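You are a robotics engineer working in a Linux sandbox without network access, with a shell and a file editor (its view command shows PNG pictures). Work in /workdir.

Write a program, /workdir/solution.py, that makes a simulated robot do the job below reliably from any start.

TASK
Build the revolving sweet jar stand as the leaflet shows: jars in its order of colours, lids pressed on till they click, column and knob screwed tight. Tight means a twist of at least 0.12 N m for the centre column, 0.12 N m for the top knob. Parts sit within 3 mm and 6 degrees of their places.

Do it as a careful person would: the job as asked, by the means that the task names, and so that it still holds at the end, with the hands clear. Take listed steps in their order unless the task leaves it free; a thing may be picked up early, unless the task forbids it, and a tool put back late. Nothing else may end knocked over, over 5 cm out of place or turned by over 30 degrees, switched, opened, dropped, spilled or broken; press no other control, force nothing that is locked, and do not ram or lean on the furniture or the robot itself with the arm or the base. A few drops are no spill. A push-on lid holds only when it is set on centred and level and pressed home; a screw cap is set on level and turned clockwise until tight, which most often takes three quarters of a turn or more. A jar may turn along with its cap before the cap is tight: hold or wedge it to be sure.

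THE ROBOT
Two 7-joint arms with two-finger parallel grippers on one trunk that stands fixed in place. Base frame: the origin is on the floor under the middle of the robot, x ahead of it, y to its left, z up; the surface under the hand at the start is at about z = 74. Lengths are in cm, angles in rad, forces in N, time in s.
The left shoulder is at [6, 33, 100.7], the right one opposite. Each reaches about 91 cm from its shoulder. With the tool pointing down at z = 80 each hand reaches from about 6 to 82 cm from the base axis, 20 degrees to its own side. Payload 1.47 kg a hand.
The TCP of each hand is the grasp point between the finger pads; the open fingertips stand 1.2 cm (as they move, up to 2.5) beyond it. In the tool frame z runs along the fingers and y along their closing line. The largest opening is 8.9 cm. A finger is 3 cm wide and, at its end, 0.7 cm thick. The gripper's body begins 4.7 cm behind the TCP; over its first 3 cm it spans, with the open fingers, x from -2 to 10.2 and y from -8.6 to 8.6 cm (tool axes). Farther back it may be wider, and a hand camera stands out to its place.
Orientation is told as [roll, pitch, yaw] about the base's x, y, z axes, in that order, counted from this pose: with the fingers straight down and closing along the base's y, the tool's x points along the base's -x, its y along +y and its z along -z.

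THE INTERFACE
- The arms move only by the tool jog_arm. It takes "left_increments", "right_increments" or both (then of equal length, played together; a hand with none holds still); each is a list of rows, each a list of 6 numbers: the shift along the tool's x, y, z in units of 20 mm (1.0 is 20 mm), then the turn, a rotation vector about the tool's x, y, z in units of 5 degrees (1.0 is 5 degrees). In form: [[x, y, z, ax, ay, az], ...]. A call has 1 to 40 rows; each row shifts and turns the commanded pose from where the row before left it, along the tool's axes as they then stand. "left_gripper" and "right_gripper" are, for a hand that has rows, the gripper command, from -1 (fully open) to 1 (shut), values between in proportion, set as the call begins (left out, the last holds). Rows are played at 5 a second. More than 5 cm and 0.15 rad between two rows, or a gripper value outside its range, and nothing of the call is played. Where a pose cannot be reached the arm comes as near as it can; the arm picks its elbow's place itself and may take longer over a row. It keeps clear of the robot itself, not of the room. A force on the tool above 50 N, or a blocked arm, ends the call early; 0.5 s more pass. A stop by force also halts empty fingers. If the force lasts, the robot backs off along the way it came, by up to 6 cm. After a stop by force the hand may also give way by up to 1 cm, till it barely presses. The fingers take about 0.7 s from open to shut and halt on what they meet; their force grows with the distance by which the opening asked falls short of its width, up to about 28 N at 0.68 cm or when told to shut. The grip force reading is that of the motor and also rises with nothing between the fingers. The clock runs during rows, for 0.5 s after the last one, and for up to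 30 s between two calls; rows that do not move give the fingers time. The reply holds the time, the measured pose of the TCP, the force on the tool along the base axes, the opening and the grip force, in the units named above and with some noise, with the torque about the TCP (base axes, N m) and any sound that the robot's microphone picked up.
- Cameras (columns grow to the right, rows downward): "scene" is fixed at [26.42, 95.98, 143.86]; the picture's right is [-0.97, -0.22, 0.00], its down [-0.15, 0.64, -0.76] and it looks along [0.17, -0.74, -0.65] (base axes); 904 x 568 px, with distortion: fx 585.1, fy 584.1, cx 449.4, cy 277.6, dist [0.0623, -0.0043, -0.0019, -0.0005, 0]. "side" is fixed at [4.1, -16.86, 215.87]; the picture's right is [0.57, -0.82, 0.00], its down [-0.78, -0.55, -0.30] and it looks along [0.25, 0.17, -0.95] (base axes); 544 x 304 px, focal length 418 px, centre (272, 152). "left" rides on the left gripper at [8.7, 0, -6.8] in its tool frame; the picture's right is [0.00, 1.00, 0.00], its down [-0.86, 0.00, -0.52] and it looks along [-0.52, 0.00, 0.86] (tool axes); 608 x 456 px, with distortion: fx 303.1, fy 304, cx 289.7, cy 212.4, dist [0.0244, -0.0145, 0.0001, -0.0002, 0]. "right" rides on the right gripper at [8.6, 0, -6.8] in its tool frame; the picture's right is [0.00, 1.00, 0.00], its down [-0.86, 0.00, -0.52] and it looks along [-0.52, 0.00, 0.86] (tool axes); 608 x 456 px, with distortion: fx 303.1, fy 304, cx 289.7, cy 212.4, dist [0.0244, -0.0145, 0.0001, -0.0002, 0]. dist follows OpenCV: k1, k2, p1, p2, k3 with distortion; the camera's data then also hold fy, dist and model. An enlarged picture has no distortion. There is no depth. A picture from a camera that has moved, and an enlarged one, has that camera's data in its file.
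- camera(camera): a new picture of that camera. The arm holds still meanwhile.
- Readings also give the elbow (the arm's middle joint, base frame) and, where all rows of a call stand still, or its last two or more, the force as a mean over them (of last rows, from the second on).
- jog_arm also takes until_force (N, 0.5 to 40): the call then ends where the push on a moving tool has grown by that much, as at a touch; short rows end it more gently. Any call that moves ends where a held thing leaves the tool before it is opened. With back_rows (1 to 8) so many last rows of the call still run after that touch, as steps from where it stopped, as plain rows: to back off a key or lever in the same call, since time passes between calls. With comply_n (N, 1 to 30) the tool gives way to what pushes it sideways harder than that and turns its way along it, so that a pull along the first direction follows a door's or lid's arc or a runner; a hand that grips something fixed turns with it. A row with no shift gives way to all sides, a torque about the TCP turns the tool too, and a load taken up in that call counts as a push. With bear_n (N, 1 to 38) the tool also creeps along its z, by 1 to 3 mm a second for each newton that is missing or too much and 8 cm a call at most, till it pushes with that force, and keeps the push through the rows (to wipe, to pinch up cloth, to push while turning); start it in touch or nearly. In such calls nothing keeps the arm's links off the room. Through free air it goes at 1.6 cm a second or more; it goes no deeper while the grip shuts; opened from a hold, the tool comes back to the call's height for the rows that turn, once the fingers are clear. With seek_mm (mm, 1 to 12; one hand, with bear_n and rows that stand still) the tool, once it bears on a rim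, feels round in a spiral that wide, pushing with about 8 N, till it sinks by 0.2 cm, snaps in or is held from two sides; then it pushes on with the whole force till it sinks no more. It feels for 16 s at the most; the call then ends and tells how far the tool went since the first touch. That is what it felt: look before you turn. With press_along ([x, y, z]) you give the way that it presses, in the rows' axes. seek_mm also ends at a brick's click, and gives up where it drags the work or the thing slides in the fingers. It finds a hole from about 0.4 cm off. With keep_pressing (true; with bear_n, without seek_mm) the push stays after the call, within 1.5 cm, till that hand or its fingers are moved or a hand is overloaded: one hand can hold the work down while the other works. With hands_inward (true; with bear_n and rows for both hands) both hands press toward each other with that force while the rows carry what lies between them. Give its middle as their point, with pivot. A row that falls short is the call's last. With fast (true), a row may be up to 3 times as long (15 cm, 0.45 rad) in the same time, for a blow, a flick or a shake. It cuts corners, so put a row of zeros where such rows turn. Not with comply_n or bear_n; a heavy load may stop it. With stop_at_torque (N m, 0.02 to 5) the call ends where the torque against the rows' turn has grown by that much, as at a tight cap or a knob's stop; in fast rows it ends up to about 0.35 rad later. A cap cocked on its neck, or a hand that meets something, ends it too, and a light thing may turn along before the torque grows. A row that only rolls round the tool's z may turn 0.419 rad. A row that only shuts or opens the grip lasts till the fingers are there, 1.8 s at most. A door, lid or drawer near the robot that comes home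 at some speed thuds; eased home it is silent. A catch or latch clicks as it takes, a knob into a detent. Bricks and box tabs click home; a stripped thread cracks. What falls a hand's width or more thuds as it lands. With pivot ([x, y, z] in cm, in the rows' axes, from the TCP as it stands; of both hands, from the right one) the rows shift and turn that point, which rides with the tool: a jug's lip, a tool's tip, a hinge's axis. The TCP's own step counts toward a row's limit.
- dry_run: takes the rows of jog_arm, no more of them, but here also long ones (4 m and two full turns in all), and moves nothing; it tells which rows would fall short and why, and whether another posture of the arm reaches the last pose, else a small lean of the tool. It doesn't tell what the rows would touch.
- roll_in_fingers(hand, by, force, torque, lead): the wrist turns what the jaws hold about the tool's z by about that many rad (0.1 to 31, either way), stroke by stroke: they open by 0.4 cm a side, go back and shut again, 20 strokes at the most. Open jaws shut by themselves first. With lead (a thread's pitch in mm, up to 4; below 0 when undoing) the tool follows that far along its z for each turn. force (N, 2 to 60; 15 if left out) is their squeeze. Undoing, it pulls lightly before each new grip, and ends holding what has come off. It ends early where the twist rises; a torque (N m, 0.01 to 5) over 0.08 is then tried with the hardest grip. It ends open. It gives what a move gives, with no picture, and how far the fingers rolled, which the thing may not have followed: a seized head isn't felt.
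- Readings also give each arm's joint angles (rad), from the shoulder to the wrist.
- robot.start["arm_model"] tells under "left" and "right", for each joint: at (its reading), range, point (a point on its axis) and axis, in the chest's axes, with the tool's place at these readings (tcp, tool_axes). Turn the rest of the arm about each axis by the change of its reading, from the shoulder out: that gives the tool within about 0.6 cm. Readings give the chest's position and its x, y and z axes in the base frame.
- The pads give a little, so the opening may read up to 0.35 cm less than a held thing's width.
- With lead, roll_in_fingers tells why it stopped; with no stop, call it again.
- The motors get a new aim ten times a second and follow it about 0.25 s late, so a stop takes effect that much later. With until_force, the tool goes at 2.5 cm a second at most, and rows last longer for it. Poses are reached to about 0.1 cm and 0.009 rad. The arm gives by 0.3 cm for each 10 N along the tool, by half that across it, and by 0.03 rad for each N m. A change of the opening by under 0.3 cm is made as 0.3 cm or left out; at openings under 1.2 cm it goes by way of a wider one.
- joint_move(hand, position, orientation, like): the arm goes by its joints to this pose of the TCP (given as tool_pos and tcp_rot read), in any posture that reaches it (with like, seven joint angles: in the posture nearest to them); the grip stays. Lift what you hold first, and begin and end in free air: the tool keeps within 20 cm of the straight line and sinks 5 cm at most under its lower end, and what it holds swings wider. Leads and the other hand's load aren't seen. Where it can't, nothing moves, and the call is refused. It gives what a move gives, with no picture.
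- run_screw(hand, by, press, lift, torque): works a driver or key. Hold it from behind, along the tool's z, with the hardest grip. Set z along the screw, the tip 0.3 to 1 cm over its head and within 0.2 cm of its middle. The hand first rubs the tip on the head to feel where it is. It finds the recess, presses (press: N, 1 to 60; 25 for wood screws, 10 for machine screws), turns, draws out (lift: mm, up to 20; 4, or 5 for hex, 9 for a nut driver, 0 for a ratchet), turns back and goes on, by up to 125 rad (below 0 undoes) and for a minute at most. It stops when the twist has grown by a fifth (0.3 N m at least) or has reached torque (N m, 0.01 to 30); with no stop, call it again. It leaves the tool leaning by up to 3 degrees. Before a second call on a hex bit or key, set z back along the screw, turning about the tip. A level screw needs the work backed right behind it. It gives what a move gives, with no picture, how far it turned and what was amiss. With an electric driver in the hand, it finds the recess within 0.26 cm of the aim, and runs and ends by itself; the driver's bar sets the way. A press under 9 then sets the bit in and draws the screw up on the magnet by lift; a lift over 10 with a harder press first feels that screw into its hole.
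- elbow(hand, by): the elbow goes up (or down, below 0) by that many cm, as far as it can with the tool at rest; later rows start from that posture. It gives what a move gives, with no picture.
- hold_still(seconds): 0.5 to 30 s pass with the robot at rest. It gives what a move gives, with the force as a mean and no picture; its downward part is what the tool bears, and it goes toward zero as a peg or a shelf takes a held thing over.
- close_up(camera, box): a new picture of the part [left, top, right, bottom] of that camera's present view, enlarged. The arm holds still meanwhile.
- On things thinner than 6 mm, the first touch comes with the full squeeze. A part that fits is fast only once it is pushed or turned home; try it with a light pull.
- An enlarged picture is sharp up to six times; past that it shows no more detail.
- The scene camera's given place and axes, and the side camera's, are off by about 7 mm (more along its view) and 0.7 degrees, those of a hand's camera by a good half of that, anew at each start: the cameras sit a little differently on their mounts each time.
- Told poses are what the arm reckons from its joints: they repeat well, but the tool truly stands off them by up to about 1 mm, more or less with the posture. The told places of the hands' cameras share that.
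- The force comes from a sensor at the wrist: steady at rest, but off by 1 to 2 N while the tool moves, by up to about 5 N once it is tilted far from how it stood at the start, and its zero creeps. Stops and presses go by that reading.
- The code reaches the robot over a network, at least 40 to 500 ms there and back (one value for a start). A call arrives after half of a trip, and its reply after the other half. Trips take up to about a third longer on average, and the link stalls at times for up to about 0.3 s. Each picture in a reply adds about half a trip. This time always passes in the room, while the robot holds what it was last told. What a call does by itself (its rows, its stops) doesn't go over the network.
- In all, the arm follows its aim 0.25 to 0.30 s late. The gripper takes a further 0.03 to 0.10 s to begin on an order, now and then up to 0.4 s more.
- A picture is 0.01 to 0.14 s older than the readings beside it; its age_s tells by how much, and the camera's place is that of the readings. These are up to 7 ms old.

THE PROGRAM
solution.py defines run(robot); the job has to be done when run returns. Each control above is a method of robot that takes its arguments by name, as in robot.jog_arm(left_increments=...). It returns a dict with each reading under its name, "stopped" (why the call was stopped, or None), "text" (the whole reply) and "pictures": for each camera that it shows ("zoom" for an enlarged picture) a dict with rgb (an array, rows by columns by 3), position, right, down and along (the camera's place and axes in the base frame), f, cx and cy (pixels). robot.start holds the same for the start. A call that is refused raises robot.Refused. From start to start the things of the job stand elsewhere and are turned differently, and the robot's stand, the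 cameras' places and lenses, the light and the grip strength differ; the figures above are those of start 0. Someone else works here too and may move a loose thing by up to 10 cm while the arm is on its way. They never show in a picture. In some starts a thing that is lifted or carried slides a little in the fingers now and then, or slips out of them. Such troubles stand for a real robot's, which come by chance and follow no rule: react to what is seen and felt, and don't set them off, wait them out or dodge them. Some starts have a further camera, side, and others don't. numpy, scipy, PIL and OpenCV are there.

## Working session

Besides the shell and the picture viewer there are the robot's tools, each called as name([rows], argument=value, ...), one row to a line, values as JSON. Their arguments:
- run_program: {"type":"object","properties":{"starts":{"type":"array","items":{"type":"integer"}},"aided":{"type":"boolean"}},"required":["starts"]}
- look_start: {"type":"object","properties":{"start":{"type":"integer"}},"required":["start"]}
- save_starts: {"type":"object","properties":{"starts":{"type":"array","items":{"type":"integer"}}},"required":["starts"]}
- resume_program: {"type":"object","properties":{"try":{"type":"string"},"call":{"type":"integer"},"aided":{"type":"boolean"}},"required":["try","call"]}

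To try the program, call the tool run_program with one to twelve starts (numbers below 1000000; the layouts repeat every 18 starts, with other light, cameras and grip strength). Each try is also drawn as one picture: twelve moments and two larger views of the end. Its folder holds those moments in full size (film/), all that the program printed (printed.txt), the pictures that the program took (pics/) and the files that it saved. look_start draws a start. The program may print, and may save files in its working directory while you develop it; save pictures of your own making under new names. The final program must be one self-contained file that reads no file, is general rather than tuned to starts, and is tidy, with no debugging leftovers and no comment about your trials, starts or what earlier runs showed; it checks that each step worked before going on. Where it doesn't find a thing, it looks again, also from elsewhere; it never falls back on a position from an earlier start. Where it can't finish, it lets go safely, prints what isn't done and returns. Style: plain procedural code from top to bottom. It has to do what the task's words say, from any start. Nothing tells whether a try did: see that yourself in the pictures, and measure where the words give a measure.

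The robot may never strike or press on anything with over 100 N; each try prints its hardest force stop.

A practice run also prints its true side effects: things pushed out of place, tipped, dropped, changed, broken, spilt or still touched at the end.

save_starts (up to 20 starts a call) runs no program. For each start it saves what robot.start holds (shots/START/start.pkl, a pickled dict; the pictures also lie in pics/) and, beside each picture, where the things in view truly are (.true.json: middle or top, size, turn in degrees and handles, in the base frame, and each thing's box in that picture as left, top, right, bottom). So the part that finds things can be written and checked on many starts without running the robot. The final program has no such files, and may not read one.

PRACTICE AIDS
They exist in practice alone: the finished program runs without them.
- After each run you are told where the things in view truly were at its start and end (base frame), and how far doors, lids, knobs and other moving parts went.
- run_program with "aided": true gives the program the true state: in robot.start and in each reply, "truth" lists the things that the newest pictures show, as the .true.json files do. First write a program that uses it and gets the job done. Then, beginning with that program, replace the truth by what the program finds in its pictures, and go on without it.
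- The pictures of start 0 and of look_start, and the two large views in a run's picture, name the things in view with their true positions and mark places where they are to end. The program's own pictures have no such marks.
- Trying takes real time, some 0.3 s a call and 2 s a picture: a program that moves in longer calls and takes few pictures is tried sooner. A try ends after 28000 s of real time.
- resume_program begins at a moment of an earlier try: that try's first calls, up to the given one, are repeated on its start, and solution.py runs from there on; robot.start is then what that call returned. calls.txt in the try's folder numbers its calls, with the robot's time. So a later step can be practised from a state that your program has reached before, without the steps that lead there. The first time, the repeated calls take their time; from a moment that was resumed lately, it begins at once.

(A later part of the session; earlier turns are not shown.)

```bash
cd /workdir && cat src/a_const.py src/b_geom.py
```

```text
"""Builds the revolving sweet jar stand. Lengths in cm, angles in rad, forces in N."""
import cv2
import numpy as np
from scipy.optimize import least_squares
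from scipy.spatial.transform import Rotation

EX, EY, EZ = np.eye(3)
UPRIGHT = np.eye(3)
TOOL_DOWN = np.diag([-1.0, 1.0, -1.0])
FULL_GAP = 8.88
UPPER_ARM, FOREARM, FOREARM_DROOP, WRIST_OFFSET, WRIST_LENGTH = 29.8, 35.1, 0.226, 7.6, 24.7

# Straight edges of the open +y finger in the tool frame; the other finger is its mirror image.
FINGER_EDGES = [
    ((-1.442, 4.440, 0.70), (-1.444, 4.441, -3.20), 24),
    ((-1.100, 4.433, 1.048), (1.100, 4.430, 1.046), 20),
    ((1.614, 5.125, 0.85), (1.619, 5.125, -0.10), 14),
    ((1.428, 4.750, 1.144), (1.428, 5.100, 1.144), 8),
    ((0.806, 5.824, -0.50), (0.810, 5.826, -1.30), 12),
]

# The parts are turned shapes. profile: (radius, height) outline of the solid;
# circles: edges that show in a picture; sides: walls whose silhouettes show;
# patch: radius, height and filled share of the disc that holds its colour.
SHAPES = {
    'foot': dict(
        profile=[(0, 0), (7.2, 0), (7.2, .8), (1.6, 2.0), (1.6, 2.4), (.5, 2.4), (.5, 6.4), (.4, 6.5),
                 (.4, 7.45), (.3, 7.6), (0, 7.6)],
        circles=[(7.19, .8), (1.59, 2.35), (.305, 7.6)],
        sides=[(.49, 2.9, .49, 6.2), (.41, 6.6, .41, 7.3)], patch=(7.0, .8, 1.0)),
    'bearing': dict(
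        profile=[(.55, 0), (1.5, 0), (1.5, 1), (.68, 1), (.55, .87)],
        circles=[(1.49, 1.0), (.67, 1.0)],
        sides=[]),
    'large carrier': dict(
        profile=[(.55, 0), (9.4, 0), (9.4, .3), (1.3, .3), (1.3, 3), (.55, 3)],
        circles=[(9.38, .3), (1.29, 3.0), (.54, 3.0)],
        sides=[(1.29, .8, 1.29, 2.8)], rings=(4, 6.1)),
    'small carrier': dict(
        profile=[(.55, 0), (8.5, 0), (8.5, .3), (1.3, .3), (1.3, 3), (.55, 3)],
        circles=[(8.48, .3), (1.29, 3.0), (.54, 3.0)],
        sides=[(1.29, .8, 1.29, 2.8)], rings=(3, 5.2)),
    'column': dict(
        profile=[(0, 0), (1.6, 0), (1.6, 1.4), (1.2, 1.4), (1.2, 7.0), (1.6, 7.0), (1.6, 7.4), (.5, 7.4),
                 (.5, 11.4), (.4, 11.5), (.4, 12.45), (.3, 12.6), (0, 12.6)],
        circles=[(1.59, 0), (1.59, 1.4), (1.59, 7.0), (1.59, 7.4), (.305, 12.6)],
        sides=[(1.59, .1, 1.59, 1.3), (1.19, 1.6, 1.19, 6.8), (.49, 7.7, .49, 11.2), (.41, 11.6, .41, 12.3)],
        patch=(4.0, 3.7, .35)),
    'knob': dict(
        profile=[(0, 0), (1.1, 0), (1.1, 1.3), (1.38, 1.7), (1.38, 2.8), (.8, 3.5), (0, 3.5)],
        circles=[(1.09, 0), (1.09, 1.3), (1.36, 2.8), (.78, 3.5)],
        sides=[(1.09, .1, 1.09, 1.2), (1.36, 1.8, 1.36, 2.7), (1.28, 2.9, .86, 3.4)], patch=(1.9, 1.8, .6)),
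    'jar': dict(
        profile=[(0, 0), (2.6, 0), (2.6, 4.6), (2.0, 5.1), (2.0, 6.2), (1.75, 6.2), (1.75, 4.6), (0, 4.6)],
        circles=[(2.62, 1.9), (2.62, 3.55), (2.6, 4.6), (2.0, 6.0), (1.75, 6.17)],
        sides=[(2.6, .4, 2.6, 4.5)], patch=(2.7, 3.3, .9),
        fallen=dict(circles=[(2.6, .03), (2.62, 1.9), (2.62, 3.55), (2.0, 6.17)],
                    sides=[(2.6, .2, 2.6, 4.5), (2.5, 4.7, 2.1, 5.0), (2.0, 5.2, 2.0, 6.1)])),
    'lid': dict(
        profile=[(0, 0), (2.35, 0), (2.35, 1.0), (.7, 1.15), (.9, 1.7), (.9, 2.3), (.58, 2.6), (0, 2.6)],
        circles=[(2.33, 1.0), (.89, 2.3), (.58, 2.6)],
        sides=[], fallen=dict(circles=[(2.33, 0), (2.0, 0), (2.33, 1.0), (.89, 2.3)], sides=[(2.33, .1, 2.33, .9)])),
}
RING_CIRCLES = [(2.9, 1.2), (2.69, 1.0)]

# How a part is held: its width there, and how far the fingertips stay above its bottom.
GRIPS = {'bearing': (3.0, .15), 'large carrier': (2.6, 1.4), 'small carrier': (2.6, 1.4), 'column': (3.2, 6.2),
         'knob': (2.75, 1.3), 'jar': (5.2, 2.6), 'lid': (1.8, 1.3)}
# Parts that have fallen over. tilt: how far from upright they rest; width, along: where they are held;
# leans: leans of the hand (above 0 with the camera up) that leave room over the table before and after righting;
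# righted: the tilt at which they are let go to stand.
FALLEN = {
    'column': dict(tilt=np.pi / 2, width=2.4, along=4.3, leans=(.85, -.52), righted=0.0),
    'knob': dict(tilt=np.pi / 2, width=2.75, along=2.55, leans=(1.05, -.52), righted=0.0),
    'jar': dict(tilt=np.pi / 2, width=5.2, along=3.2, leans=(.85, -.55), righted=0.0),
    'lid': dict(tilt=2.41, width=4.7, along=0.5, leans=(1.05, -.52), righted=0.84),
}
# Broad parts, and how high another part lies that has dropped on them.
PLATES = {'foot': (0.5, 1.3), 'large carrier': (0.3, 1.0), 'small carrier': (0.3, 1.0)}
BOUNCE = 3.0  # how far to the side a dropped part is sought on them
SLACK = 1.6  # how much wider than a part the fingers open
SITE, LOWER_SITE = 16.0, 12.5  # within these radii the finished stand and its lower tier are in the hand's way
SLIDE = 4.2  # how far the stand is slid aside to free a part that has got under it
CRUISE = 4.5  # least height over the table, beyond the usual clearance, of a hand on its way

# Heights over the table at which the parts on the axis sit before they are screwed down, and where their spindles end.
LEVELS = {'lower bearing': 2.4, 'large carrier': 3.4, 'column': 6.95, 'upper bearing': 14.0, 'small carrier': 15.0,
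          'knob': 18.8}
SPINDLE_TIPS = (7.6, 19.2)
THREAD_PITCH, TORQUE = 1.25, 0.26  # mm, N m
THREAD_TURN = {'column': 18.7, 'knob': 37.5}  # how far they turn from the thread's start until they are home

# The leaflet's jars, anticlockwise from above.
LOWER_JARS = ['red', 'yellow', 'green', 'purple']
UPPER_JARS = ['orange', 'blue', 'white']

# Name, kind and colour of every part, the most striking ones first.
PARTS = ([('foot', 'foot', 'green'), ('large carrier', 'large carrier', None), ('small carrier', 'small carrier', None)]
         + [(c + ' jar', 'jar', c) for c in LOWER_JARS + UPPER_JARS if c != 'white']
         + [('column', 'column', 'green'), ('knob', 'knob', 'yellow')]
         + [(f'lid {n}', 'lid', None) for n in range(1, 8)]
         + [('white jar', 'jar', 'white'), ('bearing 1', 'bearing', None), ('bearing 2', 'bearing', None)])

# Hues as (red over green, green over blue) in logarithms, counted from the hue of the table.
HUES = dict(red=(.7, -.2), yellow=(.1, .65), green=(-.6, .15), purple=(.11, -.65), orange=(.45, .4),
            blue=(-.31, -.7), white=(-.1, -.17))
CELL = 0.2  # size of a pixel in a picture that is laid flat on the table

S = {}  # what the program knows at the moment: readings, calibration, places of things


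class Trouble(Exception):
    """A step could not be done."""


class DeadEnd(Trouble):
    """A step could not be done, and trying it again is of no use."""


# ---------------------------------------------------------------- geometry

def unit(v):
    return v / np.maximum(np.linalg.norm(v, axis=-1, keepdims=True), 1e-9)


def turn(vector):
    return Rotation.from_rotvec(vector).as_matrix()


def turn_between(Ra, Rb):
    """Rotation vector, in the base frame, that takes Ra to Rb."""
    return Rotation.from_matrix(Rb @ Ra.T).as_rotvec()


def heading(angle):
    return np.array([np.cos(angle), np.sin(angle), 0.0])


def bearing_of(v):
    return np.arctan2(v[1], v[0])


def apart(a, b):
    return float(np.hypot(a[0] - b[0], a[1] - b[1]))


def wrap(angle, period=2 * np.pi):
    return (angle + period / 2) % period - period / 2


def tool_axes(side, lean=0.0):
    """Fingers down with the camera at the bearing `side`, then leant so that the camera rises."""
    return turn(EZ * (side + np.pi)) @ TOOL_DOWN @ turn(EY * lean)


def tip_length(opening):
    """How far the fingertips stand beyond the TCP at this opening."""
    return np.sqrt(5.5 ** 2 - (3.5465 - (FULL_GAP - opening) / 2) ** 2) - 3.0


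def thing(kind, origin, axes=UPRIGHT, **more):
    return dict(kind=kind, o=np.array(origin, float), R=axes, **more)


def into_frame(part, p, R):
    return dict(part, o=(part['o'] - p) @ R, R=R.T @ part['R'])


def out_of_frame(part, p, R):
    return dict(part, o=p + R @ part['o'], R=R @ part['R'])


def pieces(part):
    """A part and all that has been built onto it."""
    riders = [out_of_frame(rider, part['o'], part['R']) for rider in part.get('riders', ())]
    return [dict(part, riders=()), *riders]


def height_of(kind):
    return max(z for _, z in SHAPES[kind]['profile'])


def radius_of(kind):
    return max(r for r, _ in SHAPES[kind]['profile'])


def middle_of(part):
    return part['o'] + part['R'][:, 2] * height_of(part['kind']) / 2


def alike(a, b, tolerance):
    """Whether two parts are in the same place, at both ends of their axes."""
    ends = a['o'] - b['o'] + np.outer([0, height_of(a['kind'])], (a['R'] - b['R'])[:, 2])
    return bool(np.linalg.norm(ends, axis=1).max() < tolerance)


def ring_offsets(kind):
    """Middles of a carrier's rings in its own frame, anticlockwise from above."""
    count, radius = SHAPES[kind].get('rings', (0, 0))
    return [radius * heading(2 * np.pi * k / count) for k in range(count)]


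def circle(r, z, count, middle=np.zeros(3)):
    a = (np.arange(count) + 0.3) * 2 * np.pi / count
    return (middle + np.stack([r * np.cos(a), r * np.sin(a), z + 0 * a], 1),
            np.stack([-np.sin(a), np.cos(a), 0 * a], 1))


def segment(a, b, count):
    a, b = np.array(a, float), np.array(b, float)
    return np.linspace(a, b, count), np.tile(unit(b - a), (count, 1))


def joined(curves):
    return np.vstack([c[0] for c in curves]), np.vstack([c[1] for c in curves])


def hull_points(part):
    """Points all over a part's surface, in the base frame."""
    points = [circle(r, z, 12)[0] for r, z in SHAPES[part['kind']]['profile']]
    return part['o'] + np.vstack(points) @ part['R'].T


def upright(part):
    return part['R'][2, 2] > 0.9


def bottom_of(part):
    return part['o'][2] if upright(part) else hull_points(part)[:, 2].min()


def aloft(part):
    """Whether a part rests on something higher than the table."""
    return bottom_of(part) > S['table'] + 0.2


def tilt_of(part):
    return np.arctan2(np.hypot(*part['R'][:2, 2]), part['R'][2, 2])


def tilted_axes(angle, tilt):
    """Axes of a part whose top leans by `tilt` toward this bearing."""
    return turn(EZ * angle) @ turn(EY * tilt)


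def levelled(part, tilt=0.0):
    """The axes of a part turned the shortest way to stand, or to rest at a tilt with the hand above it."""
    if tilt:
        return tilted_axes(bearing_of(part['R'][:, 2]), tilt)
    return turn(unit(np.cross(part['R'][:, 2], EZ)) * tilt_of(part)) @ part['R']


def resting(part, R, spot, height):
    """The part at rest on the table with these axes, the point at `height` on its axis over the spot."""
    origin = np.array([spot[0], spot[1], 0.0]) - R[:, 2] * height
    origin[2] = S['table'] + max(r * np.hypot(*R[:2, 2]) - z * R[2, 2] for r, z in SHAPES[part['kind']]['profile'])
    return dict(part, o=origin, R=R)


def posts(part, within=False):
    """Upright cylinders (x, y, radius, top) that enclose a part, or that stay `within` the ends of a lying one."""
    if part.get('riders'):
        return np.vstack([posts(piece) for piece in pieces(part)])
    profile = np.array(SHAPES[part['kind']]['profile'], float)
    if upright(part):
        profile = np.array([v for v in profile if not ((profile >= v).all(1) & (profile > v).any(1)).any()])
    else:
        steps = [np.linspace(a, b, 2 + int(abs(b[1] - a[1]))) for a, b in zip(profile[1:], profile[2:-1])]
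        profile = np.vstack(steps)
        if within:
            profile[:, 1] = np.clip(profile[:, 1], profile[:, 0], height_of(part['kind']) - profile[:, 0])
    middles = part['o'] + np.outer(profile[:, 1], part['R'][:, 2])
    rim = profile[:, 0] * np.hypot(*part['R'][:2, 2])
    return np.column_stack([middles[:, :2], profile[:, 0], middles[:, 2] + rim])


def overlap(a, b):
    """Whether two parts would take up the same piece of table."""
    pa, pb = posts(a, True), posts(b, True)
    return bool((np.linalg.norm(pa[:, None, :2] - pb[:, :2], axis=2) < pa[:, None, 2] + pb[:, 2] - 0.7).any())
```

```bash
cd /workdir && cat src/c_vision.py src/c_vision2.py
```

```text
# ---------------------------------------------------------------- pictures

def picture_axes(picture):
    u, _, vt = np.linalg.svd(np.array([picture['right'], picture['down'], picture['along']]))
    return u @ vt


def plain_view(picture):
    """A picture without distortion, with its camera's told place."""
    rgb = np.ascontiguousarray(picture['rgb'][..., :3])
    if 'dist' in picture:
        lens = np.array([[picture['f'], 0, picture['cx']], [0, picture['fy'], picture['cy']], [0, 0, 1]])
        square = lens.copy()
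        square[1, 1] = picture['f']
        rgb = cv2.undistort(rgb, lens, np.array(picture['dist'], float), None, square)
    return dict(rgb=rgb, f=picture['f'], c=np.array([picture['cx'], picture['cy']]), cache={},
                C=np.array(picture['position'], float), A=picture_axes(picture))


def nudged(view, offset):
    """The view with its camera shifted and turned, both along the camera's own axes."""
    return dict(view, C=view['C'] + offset[:3] @ view['A'], A=turn(offset[3:]).T @ view['A'])


def project(view, points):
    d = (points - view['C']) @ view['A'].T
    return view['f'] * d[..., :2] / np.maximum(d[..., 2:], 0.5) + view['c']


def hand_view(hand, picture):
    """A hand camera's picture with the corrected camera, the tool's pose and where the fingers hide things."""
    arm, view = S[hand], plain_view(picture)
    R = view['A'].T @ arm['mount axes']
    p = view['C'] - R @ arm['mount']
    view = dict(nudged(view, arm['offset']), p=p, R=R, hand=hand)
    view['fingers'] = np.zeros(view['rgb'].shape[:2], np.uint8)
    for box in finger_boxes(gap(hand)):
        corners = project(view, p + box @ R.T)
        cv2.fillConvexPoly(view['fingers'], cv2.convexHull(np.round(corners).astype(np.int32)), 1)
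    return view


def finger_boxes(opening):
    """Corners of boxes round the fingers and their links, in the tool frame."""
    y, tip = opening / 2, tip_length(opening)
    sizes = [(1.7, y - .08, y + .8, tip + .05, tip - 5.0), (1.1, y + .5, y + 1.5, tip - 1.3, tip - 5.0),
             (1.5, y + .1, y + 3.0, tip - 4.2, tip - 6.2), (1.5, y + .5, y + 4.4, tip - 5.6, tip - 7.5)]
    return [np.array([(x, side * v, z) for x in (-w, w) for v in (y0, y1) for z in (z0, z1)])
            for w, y0, y1, z0, z1 in sizes for side in (1, -1)]


def look(hand, points=None, margin=0.0):
    """A new picture of a hand's camera: all of it, or enlarged to show these points and a margin."""
    if points is None:
        return hand_view(hand, S['robot'].camera(camera=hand)['pictures'][hand])
    arm = S[hand]
    p, R = pose(hand)
    camera = nudged(dict(arm['lens'], C=p + R @ arm['mount'], A=arm['mount axes'] @ R.T), arm['offset'])
    pixels = project(camera, points)
    pad = margin * camera['f'] / np.linalg.norm(points.mean(0) - camera['C'])
    low, high = pixels.min(0) - pad, pixels.max(0) + pad
    frame = arm['lens']['size']
    size = frame * np.clip(((high - low) / frame).max(), 0.2, 0.98)
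    corner = np.clip((low + high - size) / 2, 0, frame - size)
    box = [int(v) for v in (*corner, *(corner + size))]
    return hand_view(hand, S['robot'].close_up(camera=hand, box=box)['pictures']['zoom'])


def slopes(view, blur):
    """Gradients of brightness and hue, and the size that grain alone gives them."""
    if blur not in view['cache']:
        logs = np.log(view['rgb'].astype(np.float32) + 12)
        tones = np.dstack([logs.mean(2), 2 * (logs[..., 0] - logs[..., 1]), 2 * (logs[..., 1] - logs[..., 2])])
        tones = cv2.GaussianBlur(tones, (0, 0), blur)
        gx, gy = (cv2.Sobel(tones, -1, i, 1 - i) * (blur * 2.5 / 8) for i in (1, 0))
        grain = float(np.percentile(np.linalg.norm(gx[::4, ::4], axis=2), 40))
        view['cache'][blur] = gx, gy, max(grain, 0.008)
    return view['cache'][blur]


def edge_weight(slope, grain):
    return np.clip((slope - 1.5 * grain) / (slope + 1.5 * grain + 0.03), 0, 1)


def image_normals(view, points, tangents):
    pixels = project(view, points)
    along = unit(project(view, points + 0.01 * tangents) - pixels)
    return pixels, np.stack([along[:, 1], -along[:, 0]], 1)


def find_edges(view, points, tangents, reach):
    """For each model point the nearest clear edge across it: pixel, normal and weight."""
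    gx, gy, grain = slopes(view, 1.2)
    pixels, normals = image_normals(view, points, tangents)
    steps = np.arange(-reach, reach + 0.1, 0.5)
    grid = (pixels[:, None] + steps[None, :, None] * normals[:, None]).astype(np.float32)
    gx, gy = (cv2.remap(g, grid, None, cv2.INTER_LINEAR) for g in (gx, gy))
    slope = np.linalg.norm(gx * normals[:, None, :1] + gy * normals[:, None, 1:], axis=2)
    askew = np.linalg.norm(gx * normals[:, None, 1:] - gy * normals[:, None, :1], axis=2)
    square = np.clip(1.4 - 2 * (askew - grain) / (slope + 1e-6), 0, 1)
    inner = slope[:, 1:-1]
    merit = ((inner > slope[:, :-2]) & (inner >= slope[:, 2:])) * square[:, 1:-1]
    merit = merit * edge_weight(inner, grain) * np.exp(-0.5 * (steps[1:-1] / (0.6 * reach)) ** 2)
    rows, best = np.arange(len(points)), merit.argmax(1) + 1
    a, b, c = (slope[rows, best + k] for k in (-1, 0, 1))
    weights = np.where(merit.max(1) > 0, edge_weight(b, grain) * square[rows, best], 0)
    offsets = np.where(weights > 0, steps[best] + 0.25 * (a - c) / np.minimum(a - 2 * b + c, -1e-6), 0)
    return pixels + offsets[:, None] * normals, normals, weights


def edge_maps(view, blur):
    """How clear an edge each pixel has, for eight directions of its normal."""
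    key = ('maps', blur)
    if key not in view['cache']:
        gx, gy, grain = slopes(view, blur)
        xx, xy, yy = (gx * gx).sum(2), (gx * gy).sum(2), (gy * gy).sum(2)
        maps = []
        for angle in np.arange(8) * np.pi / 8:
            c, s = np.float32(np.cos(angle)), np.float32(np.sin(angle))
            across = np.sqrt(np.maximum(c * c * xx + 2 * c * s * xy + s * s * yy, 0))
            along = np.sqrt(np.maximum(s * s * xx - 2 * c * s * xy + c * c * yy, 0))
            maps.append(edge_weight(across, grain) * np.clip(1 - along / (across + 1e-6), 0, 1))
        view['cache'][key] = np.array(maps)
    return view['cache'][key]


def best_shift(view, points, tangents, reach, blur):
    """The shift in pixels, up to `reach`, that lays the model best on the picture's edges, and its merit."""
    maps, reach = edge_maps(view, blur), int(np.ceil(reach))
    pixels, normals = image_normals(view, points, tangents)
    bins = np.round(np.arctan2(normals[:, 1], normals[:, 0]) * 8 / np.pi).astype(int) % 8
    total = np.zeros((2 * reach + 1, 2 * reach + 1), np.float32)
    rows, cols = maps.shape[1:]
    for (u, v), k in zip(np.round(pixels).astype(int) - reach, bins):
        u0, v0, u1, v1 = max(u, 0), max(v, 0), min(u + 2 * reach + 1, cols), min(v + 2 * reach + 1, rows)
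        if u1 > u0 and v1 > v0:
            total[v0 - v:v1 - v, u0 - u:u1 - u] += maps[k, v0:v1, u0:u1]
    v, u = np.unravel_index(total.argmax(), total.shape)
    return np.array([u - reach, v - reach], float), float(total.max()) / len(points)


def hidden_by(part, points, eye):
    """Which of these points the part hides from the eye."""
    shape = SHAPES[part['kind']]
    if 'section' not in shape:
        corners = np.array(shape['profile']) * 100
        section = np.zeros((int(corners[:, 1].max()) + 3, int(corners[:, 0].max()) + 3), np.uint8)
        cv2.fillPoly(section, [np.round(corners + [0, 1]).astype(np.int32)], 1)
        shape['section'] = cv2.erode(section, np.ones((9, 9), np.uint8))
    section = shape['section']
    points, eye = (points - part['o']) @ part['R'], (eye - part['o']) @ part['R']
    rays, half = unit(eye - points), np.array([section.shape[1], 0, section.shape[0] / 2]) / 100
    hidden = np.linalg.norm(np.cross(half * EZ - points, rays), axis=1) < np.linalg.norm(half)
    steps = np.r_[np.arange(0.05, 1, 0.05), np.arange(1, 26, 0.15)]
    path = points[hidden, None] + steps[None, :, None] * rays[hidden, None]
    r = np.minimum(np.hypot(path[..., 0], path[..., 1]) * 100 + 0.5, section.shape[1] - 1).astype(int)
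    z = np.clip(path[..., 2] * 100 + 1.5, 0, section.shape[0] - 1).astype(int)
    hidden[hidden] = section[z, r].any(1)
    return hidden


def edges_of(part, eye):
    """Points and tangents of a part's edges as seen from the eye, hidden or not, in the base frame."""
    shape, eye = SHAPES[part['kind']], (eye - part['o']) @ part['R']
    if not upright(part):
        shape = shape.get('fallen', shape)
    curves = [circle(r, z, int(16 + 22 * r ** 0.75)) for r, z in shape['circles']]
    curves += [circle(r, z, 48, middle) for middle in ring_offsets(part['kind']) for r, z in RING_CIRCLES]
    for r0, z0, r1, z1 in shape['sides']:
        cosine = (r0 + (r1 - r0) / (z1 - z0) * (eye[2] - z0)) / max(np.hypot(eye[0], eye[1]), 1e-6)
        if abs(cosine) < 0.9:
            for side in (1, -1):
                out = heading(bearing_of(eye) + side * np.arccos(cosine))
                curves.append(segment(r0 * out + z0 * EZ, r1 * out + z1 * EZ, int(3 + 4 * (z1 - z0))))
    points, tangents = joined(curves)
    return part['o'] + points @ part['R'].T, tangents @ part['R'].T


def visible(view, points, parts):
    """Which points lie in the picture, hidden neither by the fingers nor by these parts and their riders."""
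    pixels = np.round(project(view, points)).astype(int)
    keep = ((pixels >= 4) & (pixels < np.array(view['rgb'].shape[1::-1]) - 4)).all(1)
    keep[keep] = view['fingers'][pixels[keep, 1], pixels[keep, 0]] == 0
    for body in [piece for whole in parts for piece in pieces(whole)]:
        keep[keep] = ~hidden_by(body, points[keep], view['C'])
    return keep


def outline(view, part, others=()):
    """Those edges of a part and its riders that this view can show."""
    points, tangents = joined([edges_of(piece, view['C']) for piece in pieces(part)])
    keep = visible(view, points, (part, *others))
    return points[keep], tangents[keep]


def fit(view, part, shifts, turns=(), span=1.0, swing=0.0, others=()):
    """Lays a part's edges on the picture.

    shifts and turns are the ways in which the part may have moved, each as long as it is likely to be.
    The first two shifts are searched `span` far, the first turn `swing` far. The result tells how many
    of its edge points were found (hits), and their share of those in view (score).
    """
    shifts, turns = np.array(shifts, float), np.array(turns, float).reshape(-1, 3)
    pivot = middle_of(part)

    def moved(points, x):
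        return (points - pivot) @ turn(x[len(shifts):] @ turns).T + pivot + x[:len(shifts)] @ shifts

    def placed(x):
        return dict(part, o=moved(part['o'], x), R=turn(x[len(shifts):] @ turns) @ part['R'])

    x = np.zeros(len(shifts) + len(turns))
    scale = view['f'] / np.linalg.norm(middle_of(part) - view['C'])
    points, tangents = outline(view, part, others)
    if len(points) < 15:
        return dict(part, score=0.0, hits=0.0)
    if swing:
        angles = np.linspace(-swing, swing, 2 * int(swing / 0.03) + 1)
        merits = [best_shift(view, (points - pivot) @ Q.T + pivot, tangents @ Q.T, min(span, 0.5) * scale, 2.5)[1]
                  for Q in turn(np.outer(angles, unit(turns[0])))]
        x[len(shifts)] = angles[np.argmax(merits)] / np.linalg.norm(turns[0])
    for reach, blur in ((span * scale, 2.5), (min(span, 0.4) * scale, 1.2), (9, 0), (6, 0), (4, 0), (3, 0), (3, 0)):
        points, tangents = outline(view, placed(x), others)
        if len(points) < 15:
            return dict(part, score=0.0, hits=0.0)
        if blur:
            middle = points.mean(0)
            per_shift = (project(view, middle + 0.01 * shifts[:2]) - project(view, middle)).T / 0.01
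            x[:2] += np.linalg.lstsq(per_shift, best_shift(view, points, tangents, reach, blur)[0], rcond=None)[0]
            continue
        edges, normals, weights = find_edges(view, points, tangents, reach)
        rest = (points - pivot - x[:len(shifts)] @ shifts) @ turn(x[len(shifts):] @ turns) + pivot

        def misses(x):
            return ((project(view, moved(rest, x)) - edges) * normals).sum(1)

        x = least_squares(lambda x: np.r_[weights * misses(x), x], x, loss='soft_l1', f_scale=reach / 4,
                          max_nfev=12).x
    hits = float(np.sum(np.minimum(weights / 0.3, 1) * (np.abs(misses(x)) < 1.5)))
    return dict(placed(x), score=hits / len(points), hits=hits)


def calibrate(hand):
    """Finds how a hand's camera truly sits, from the edges of the open fingers. Returns the share that fits."""
    arm = S[hand]
    wide = S['robot'].camera(camera=hand)['pictures'][hand]
    size = np.array(wide['rgb'].shape[1::-1], float)
    arm['lens'] = dict(f=wide['f'], c=np.array([wide['cx'], wide['cy']]), size=size)
    p, R = pose(hand)
    fingers = []
    for side, (left, right) in ((-1, (0.03, 0.46)), (1, (0.52, 0.95))):
        box = [int(v) for v in np.array([left, 0.5, right, 0.93]) * np.tile(size, 2)]
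        view = plain_view(S['robot'].close_up(camera=hand, box=box)['pictures']['zoom'])
        view.update(C=(view['C'] - p) @ R, A=view['A'] @ R)
        flip = np.array([1, side, 1])
        fingers.append((view, *joined([segment(flip * a, flip * b, n) for a, b, n in FINGER_EDGES])))
    arm['mount'], arm['mount axes'] = view['C'], view['A']

    def refined(offset, targets):
        def misses(offset):
            return np.concatenate([w * ((project(nudged(view, offset), points) - edges) * normals).sum(1)
                                   for (view, points, _), (edges, normals, w) in zip(fingers, targets)])
        usual = np.array([0.3, 0.3, 0.5, 0.005, 0.005, 0.005])
        offset = least_squares(lambda x: np.r_[misses(x), 0.25 * x / usual], offset, loss='soft_l1',
                               f_scale=0.4, x_scale=usual, max_nfev=20).x
        return offset, misses(offset)

    tries = []
    for depth in (0.0, -0.8, 0.8):
        offset, targets = np.array([0, 0, depth, 0, 0, 0.0]), []
        for view, points, tangents in fingers:
            view = nudged(view, offset)
            pixels, normals = image_normals(view, points, tangents)
            targets.append((pixels + best_shift(dark_only(view), points, tangents, 110, 2.5)[0], normals, 1.0))
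        offset, _ = refined(offset, targets)
        for reach in (12, 8, 5, 3, 3):
            targets = [find_edges(nudged(dark_only(view), offset), points, tangents, reach)
                       for view, points, tangents in fingers]
            offset, misses = refined(offset, targets)
        clear = np.concatenate([w for _, _, w in targets]) > 0.4
        tries.append((float(np.mean(clear & (np.abs(misses) < 0.5))), offset))
    score, arm['offset'] = max(tries, key=lambda t: t[0])
    return score


def dark_only(view):
    """The view in grey with all that is light made even, so that the black fingers stand out."""
    if 'dark' not in view['cache']:
        grey = view['rgb'].max(2)
        level = 0.8 * np.percentile(grey, 75)
        view['cache']['dark'] = np.dstack([np.minimum(grey, level).astype(np.uint8)] * 3), {}
    rgb, cache = view['cache']['dark']
    return dict(view, rgb=rgb, cache=cache)


# ---------------------------------------------------------------- finding things on the table

def tones_of(rgb):
    """A picture's hues and brightness, in logarithms."""
    logs = cv2.GaussianBlur(np.log(rgb.astype(np.float32) + 8), (0, 0), 1.0)
    return logs[..., :2] - logs[..., 1:], logs.mean(2)


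def laid_flat(view):
    """The picture as it lies on the table round the camera: spots, tones, hues and where it shows anything."""
    if 'flat' not in view['cache']:
        steps = np.arange(-44, 44, CELL)
        x, y = np.meshgrid(round(view['C'][0]) + steps, round(view['C'][1]) + steps)
        spots = np.dstack([x, y, 0 * x + S['table']])
        pixels = project(view, spots).astype(np.float32)
        rgb = cv2.remap(view['rgb'], pixels, None, cv2.INTER_LINEAR)
        hidden = cv2.remap(view['fingers'] | (view['rgb'].max(2) == 0), pixels, None, cv2.INTER_NEAREST, borderValue=1)
        shown = cv2.dilate(hidden, disc(0.6)) == 0
        hues, light = tones_of(rgb)
        arm = S[view['hand']]
        if 'table hue' not in arm:
            arm['table hue'] = commonest_hue(hues[shown & (np.hypot(x - x.mean(), y - y.mean()) < 30)])
        hues -= arm['table hue']
        bare = shown & (np.linalg.norm(hues, axis=2) < 0.09)
        light -= np.median(light[bare]) if bare.any() else 0
        view['cache']['flat'] = dict(spots=spots, rgb=rgb, cache={}, shown=shown, hues=hues, light=light,
                                      bare=bare & (light > -0.7))
    return view['cache']['flat']


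def commonest_hue(hues):
    counts, *edges = np.histogram2d(*hues.T, bins=100, range=[(-1, 1), (-1, 1)])
    peak = np.unravel_index(cv2.GaussianBlur(counts, (0, 0), 1.5).argmax(), counts.shape)
    peak = np.array([edges[0][peak[0]], edges[1][peak[1]]])
    return np.median(hues[np.linalg.norm(hues - peak, axis=1) < 0.08], axis=0)


def disc(radius, hole=-1.0):
    steps = np.arange(-int(radius / CELL), int(radius / CELL) + 1) * CELL
    distance = np.hypot(*np.meshgrid(steps, steps))
    return ((distance <= radius) & (distance > hole)).astype(np.uint8)


def share(mask, kernel):
    return cv2.filter2D(mask.astype(np.float32), -1, kernel / np.float32(kernel.sum()))


def coloured(hues, colour):
    """Where hues, counted from the table's, are this colour."""
    if colour == 'white':
        return np.linalg.norm(hues - HUES[colour], axis=2) < 0.12
    names = [name for name in HUES if name != 'white']
    along = hues @ unit(np.array([HUES[name] for name in names])).T
    return (along.argmax(2) == names.index(colour)) & (along.max(2) > (0.4 if colour in ('blue', 'purple') else 0.25))


def colour_match(view, part):
    """How well a screw's coloured body covers its colour in the picture, from 0 to 1."""
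    key = ('colour', part['colour'])
    if key not in view['cache']:
        hues = tones_of(view['rgb'])[0] - S[view['hand']]['table hue']
        view['cache'][key] = coloured(hues, part['colour']).astype(np.uint8)
    mask = view['cache'][key]
    rims = [part['o'] + circle(r, z, 16)[0] @ part['R'].T for r, z in SHAPES[part['kind']]['profile'] if r > 0.6]
    body, near = np.zeros_like(mask), np.zeros_like(mask)
    for pair in zip(rims, rims[1:]):
        cv2.fillConvexPoly(body, cv2.convexHull(np.round(project(view, np.vstack(pair))).astype(np.int32)), 1)
    middle = np.mean(rims, axis=(0, 1))
    size = 1.6 * telling_height(part) * view['f'] / np.linalg.norm(middle - view['C'])
    cv2.circle(near, [int(v) for v in project(view, middle)], int(size), 1, -1)
    return np.count_nonzero(body & mask) / max(np.count_nonzero(body | (near & mask)), 1)


def roundness(flat, radius):
    """For each spot, how much of a circle of this radius round it lies on edges."""
    gx, gy, grain = slopes(flat, 1.2)
    xx, xy, yy = (gx * gx).sum(2), (gx * gy).sum(2), (gy * gy).sum(2)
    weight = edge_weight(np.sqrt(xx + yy), grain) * flat['shown'] / (xx + yy + 1e-9)
    steps = np.arange(-int(radius / CELL) - 3, int(radius / CELL) + 4) * CELL
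    x, y = np.meshgrid(steps, steps)
    ring = np.exp(-0.5 * ((np.hypot(x, y) - radius) / (0.7 * CELL)) ** 2)
    angle = 2 * np.arctan2(y, x)
    return (cv2.filter2D(weight * (xx - yy), -1, ring * np.cos(angle) / ring.sum())
            + cv2.filter2D(weight * 2 * xy, -1, ring * np.sin(angle) / ring.sum()))


def likely_spots(view, kind, colour):
    """Spots on the table, as the camera sees them, that look like this part, each with its merit."""
    flat, shape, above = laid_flat(view), SHAPES[kind], view['C'][2] - S['table']
    radius, height = shape['patch'][:2] if colour else shape['circles'][0]
    radius *= above / (above - height)
    if colour:
        mask = flat['shown'] & coloured(flat['hues'], colour)
        merit = (share(mask, disc(radius)) - share(mask, disc(radius + 2.5, radius + 1))) / shape['patch'][2]
    else:
        merit = 1.5 * roundness(flat, radius)
    around = disc(radius + 2.5, radius + 0.7)
    merit *= share(flat['bare'], around) > np.maximum(0.35 * share(flat['shown'], around), 0.15)
    merit, found = cv2.GaussianBlur(merit, (0, 0), 2.0 if colour else 0.5), []
    while merit.max() > 0.4 and len(found) < 14:
        row, col = np.unravel_index(merit.argmax(), merit.shape)
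        found.append((float(merit[row, col]), flat['spots'][row, col]))
        cv2.circle(merit, (int(col), int(row)), int(radius / CELL), 0, -1)
    return found


def postures(part):
    """The ways in which a part may rest. Apart from the two screws, only a part that was lost can have fallen over."""
    kind = part['kind']
    if 'rings' in SHAPES[kind]:
        return [turn(EZ * a) for a in np.arange(12) * np.pi / 6 / SHAPES[kind]['rings'][0]]
    if kind in THREAD_TURN or not upright(part) or (kind in FALLEN and part['name'] in S['last seen']):
        return [UPRIGHT] + [tilted_axes(a, FALLEN[kind]['tilt']) for a in np.arange(20) * np.pi / 10]
    return [UPRIGHT]


def fit_resting(view, part, span, others=()):
    """Fits a part that keeps its height. One that stands on something else than the table may lean."""
    turns = [0.15 * EZ] if 'rings' in SHAPES[part['kind']] or not upright(part) else []
    if aloft(part) and upright(part) and not part['colour']:
        turns += [0.2 * EX, 0.2 * EY]
    return fit(view, part, [EX, EY], turns, span, others=others)


def telling_height(part):
    """Where on its axis the colour or the circle lies by which a part is spotted."""
    shape = SHAPES[part['kind']]
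    return shape['patch'][1] if part['colour'] else shape['circles'][0][1]


def likeliest(view, fits):
    """The best of several fits of one part. The shiny screws are judged by their colour as well as their edges."""
    return max(fits, key=lambda part: part['score'] + (part['kind'] in THREAD_TURN and colour_match(view, part)))


def recognise(view, part, spot):
    """The part in the posture that fits best where the camera sees it in line with this spot."""
    height, ray, guesses = telling_height(part), spot - view['C'], []
    for R in postures(part):
        level = resting(part, R, spot, height)['o'][2] + R[2, 2] * height
        guess = resting(part, R, view['C'] + ray * (level - view['C'][2]) / ray[2], height)
        points, tangents = outline(view, guess)
        if len(points) >= 15:
            reach = 0.8 * view['f'] / np.linalg.norm(ray)
            guesses.append((best_shift(view, points, tangents, reach, 1.2)[1], guess))
    guesses = [guess for _, guess in sorted(guesses, key=lambda g: -g[0])[:5]]
    return likeliest(view, [fit_resting(view, guess, 0.8) for guess in guesses] or [dict(part, score=0.0)])


def illusion(view, part):
    """Whether the leaflet or the stand takes up that bit of the picture: then it is a drawing, or a part built in."""
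    tall = S['leaflet'][S['leaflet'][:, 3] > S['table'] + 7]
    if (np.linalg.norm(tall[:, :2] - middle_of(part)[:2], axis=1) < 1.5).any():
        return True
    points, stand = hull_points(part), [S['things'][name] for name in stand_parts() if S['used']]
    return visible(view, points, stand).sum() < 0.5 * visible(view, points, ()).sum()


def sightings(view, part):
    """All that passes for this part in a picture, each with its merit."""
    found = []
    for merit, spot in likely_spots(view, part['kind'], part['colour']):
        guess = recognise(view, part, spot)
        slant = apart(spot, view['C']) / (view['C'][2] - S['table'])
        enough = 0.36 if part['colour'] else 0.58 if upright(guess) else 0.75
        if guess['score'] > enough and not illusion(view, guess):
            found.append(dict(guess, merit=guess['score'] + 0.5 * min(merit, 1) - 0.15 * slant))
    return found


def spot_missing(views):
    """Looks through these pictures for all parts whose places are not known."""
    things = S['things']
    missing = [(name, kind, colour) for name, kind, colour in PARTS if name not in things and name not in S['used']]
    sorts = {(kind, colour): thing(kind, np.zeros(3), name=name, colour=colour) for name, kind, colour in missing}
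    found = []
    for view in views:
        found += [guess for part in sorts.values() for guess in sightings(view, part)]
        view['cache'].clear()
    found.sort(key=lambda part: -part['merit'])
    for name, kind, colour in missing:
        wrong = [part for part in S['mistakes'] if part['kind'] == kind]
        for part in [part for part in found if (part['kind'], part['colour']) == (kind, colour)]:
            if not any(overlap(part, other) for other in things.values()) and sum(overlap(part, w) for w in wrong) < 2:
                things[name] = dict(part, name=name)
                break


def spot_leaflet(views):
    """Posts that enclose what is paper-white and stands behind the parts, leaning back from the robot."""
    x, y = np.meshgrid(np.arange(40, 105, 1.0), np.arange(-50, 95, 1.0))
    paper, bare = np.zeros(x.shape, bool), np.zeros(x.shape, bool)
    for view in views:
        flat = laid_flat(view)
        cells = ((np.dstack([x, y]) - flat['spots'][0, 0, :2]) / CELL).astype(np.float32)
        white = flat['shown'] & coloured(flat['hues'], 'white') & (flat['light'] > -0.6)
        paper |= cv2.remap(share(white, disc(1.5)), cells, None, cv2.INTER_NEAREST) > 0.5
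        bare |= cv2.remap(share(flat['bare'], disc(1.5)), cells, None, cv2.INTER_NEAREST) > 0.6
        view['cache'].clear()
    for part in S['things'].values():
        bare |= np.hypot(x - part['o'][0], y - part['o'][1]) < radius_of(part['kind']) + 1.5
    paper = cv2.morphologyEx((paper & ~bare).astype(np.uint8), cv2.MORPH_CLOSE, np.ones((5, 5), np.uint8))
    paper = cv2.morphologyEx(paper, cv2.MORPH_OPEN, np.ones((7, 7), np.uint8))
    depth = np.cumsum(paper, axis=1)
    keep = (paper > 0) & (depth < 22) & (x % 2 == 0) & (y % 2 == 0)
    return np.column_stack([x[keep], y[keep], 0 * x[keep] + 1.4, S['table'] + np.minimum(2.0 * depth[keep], 28)])
```

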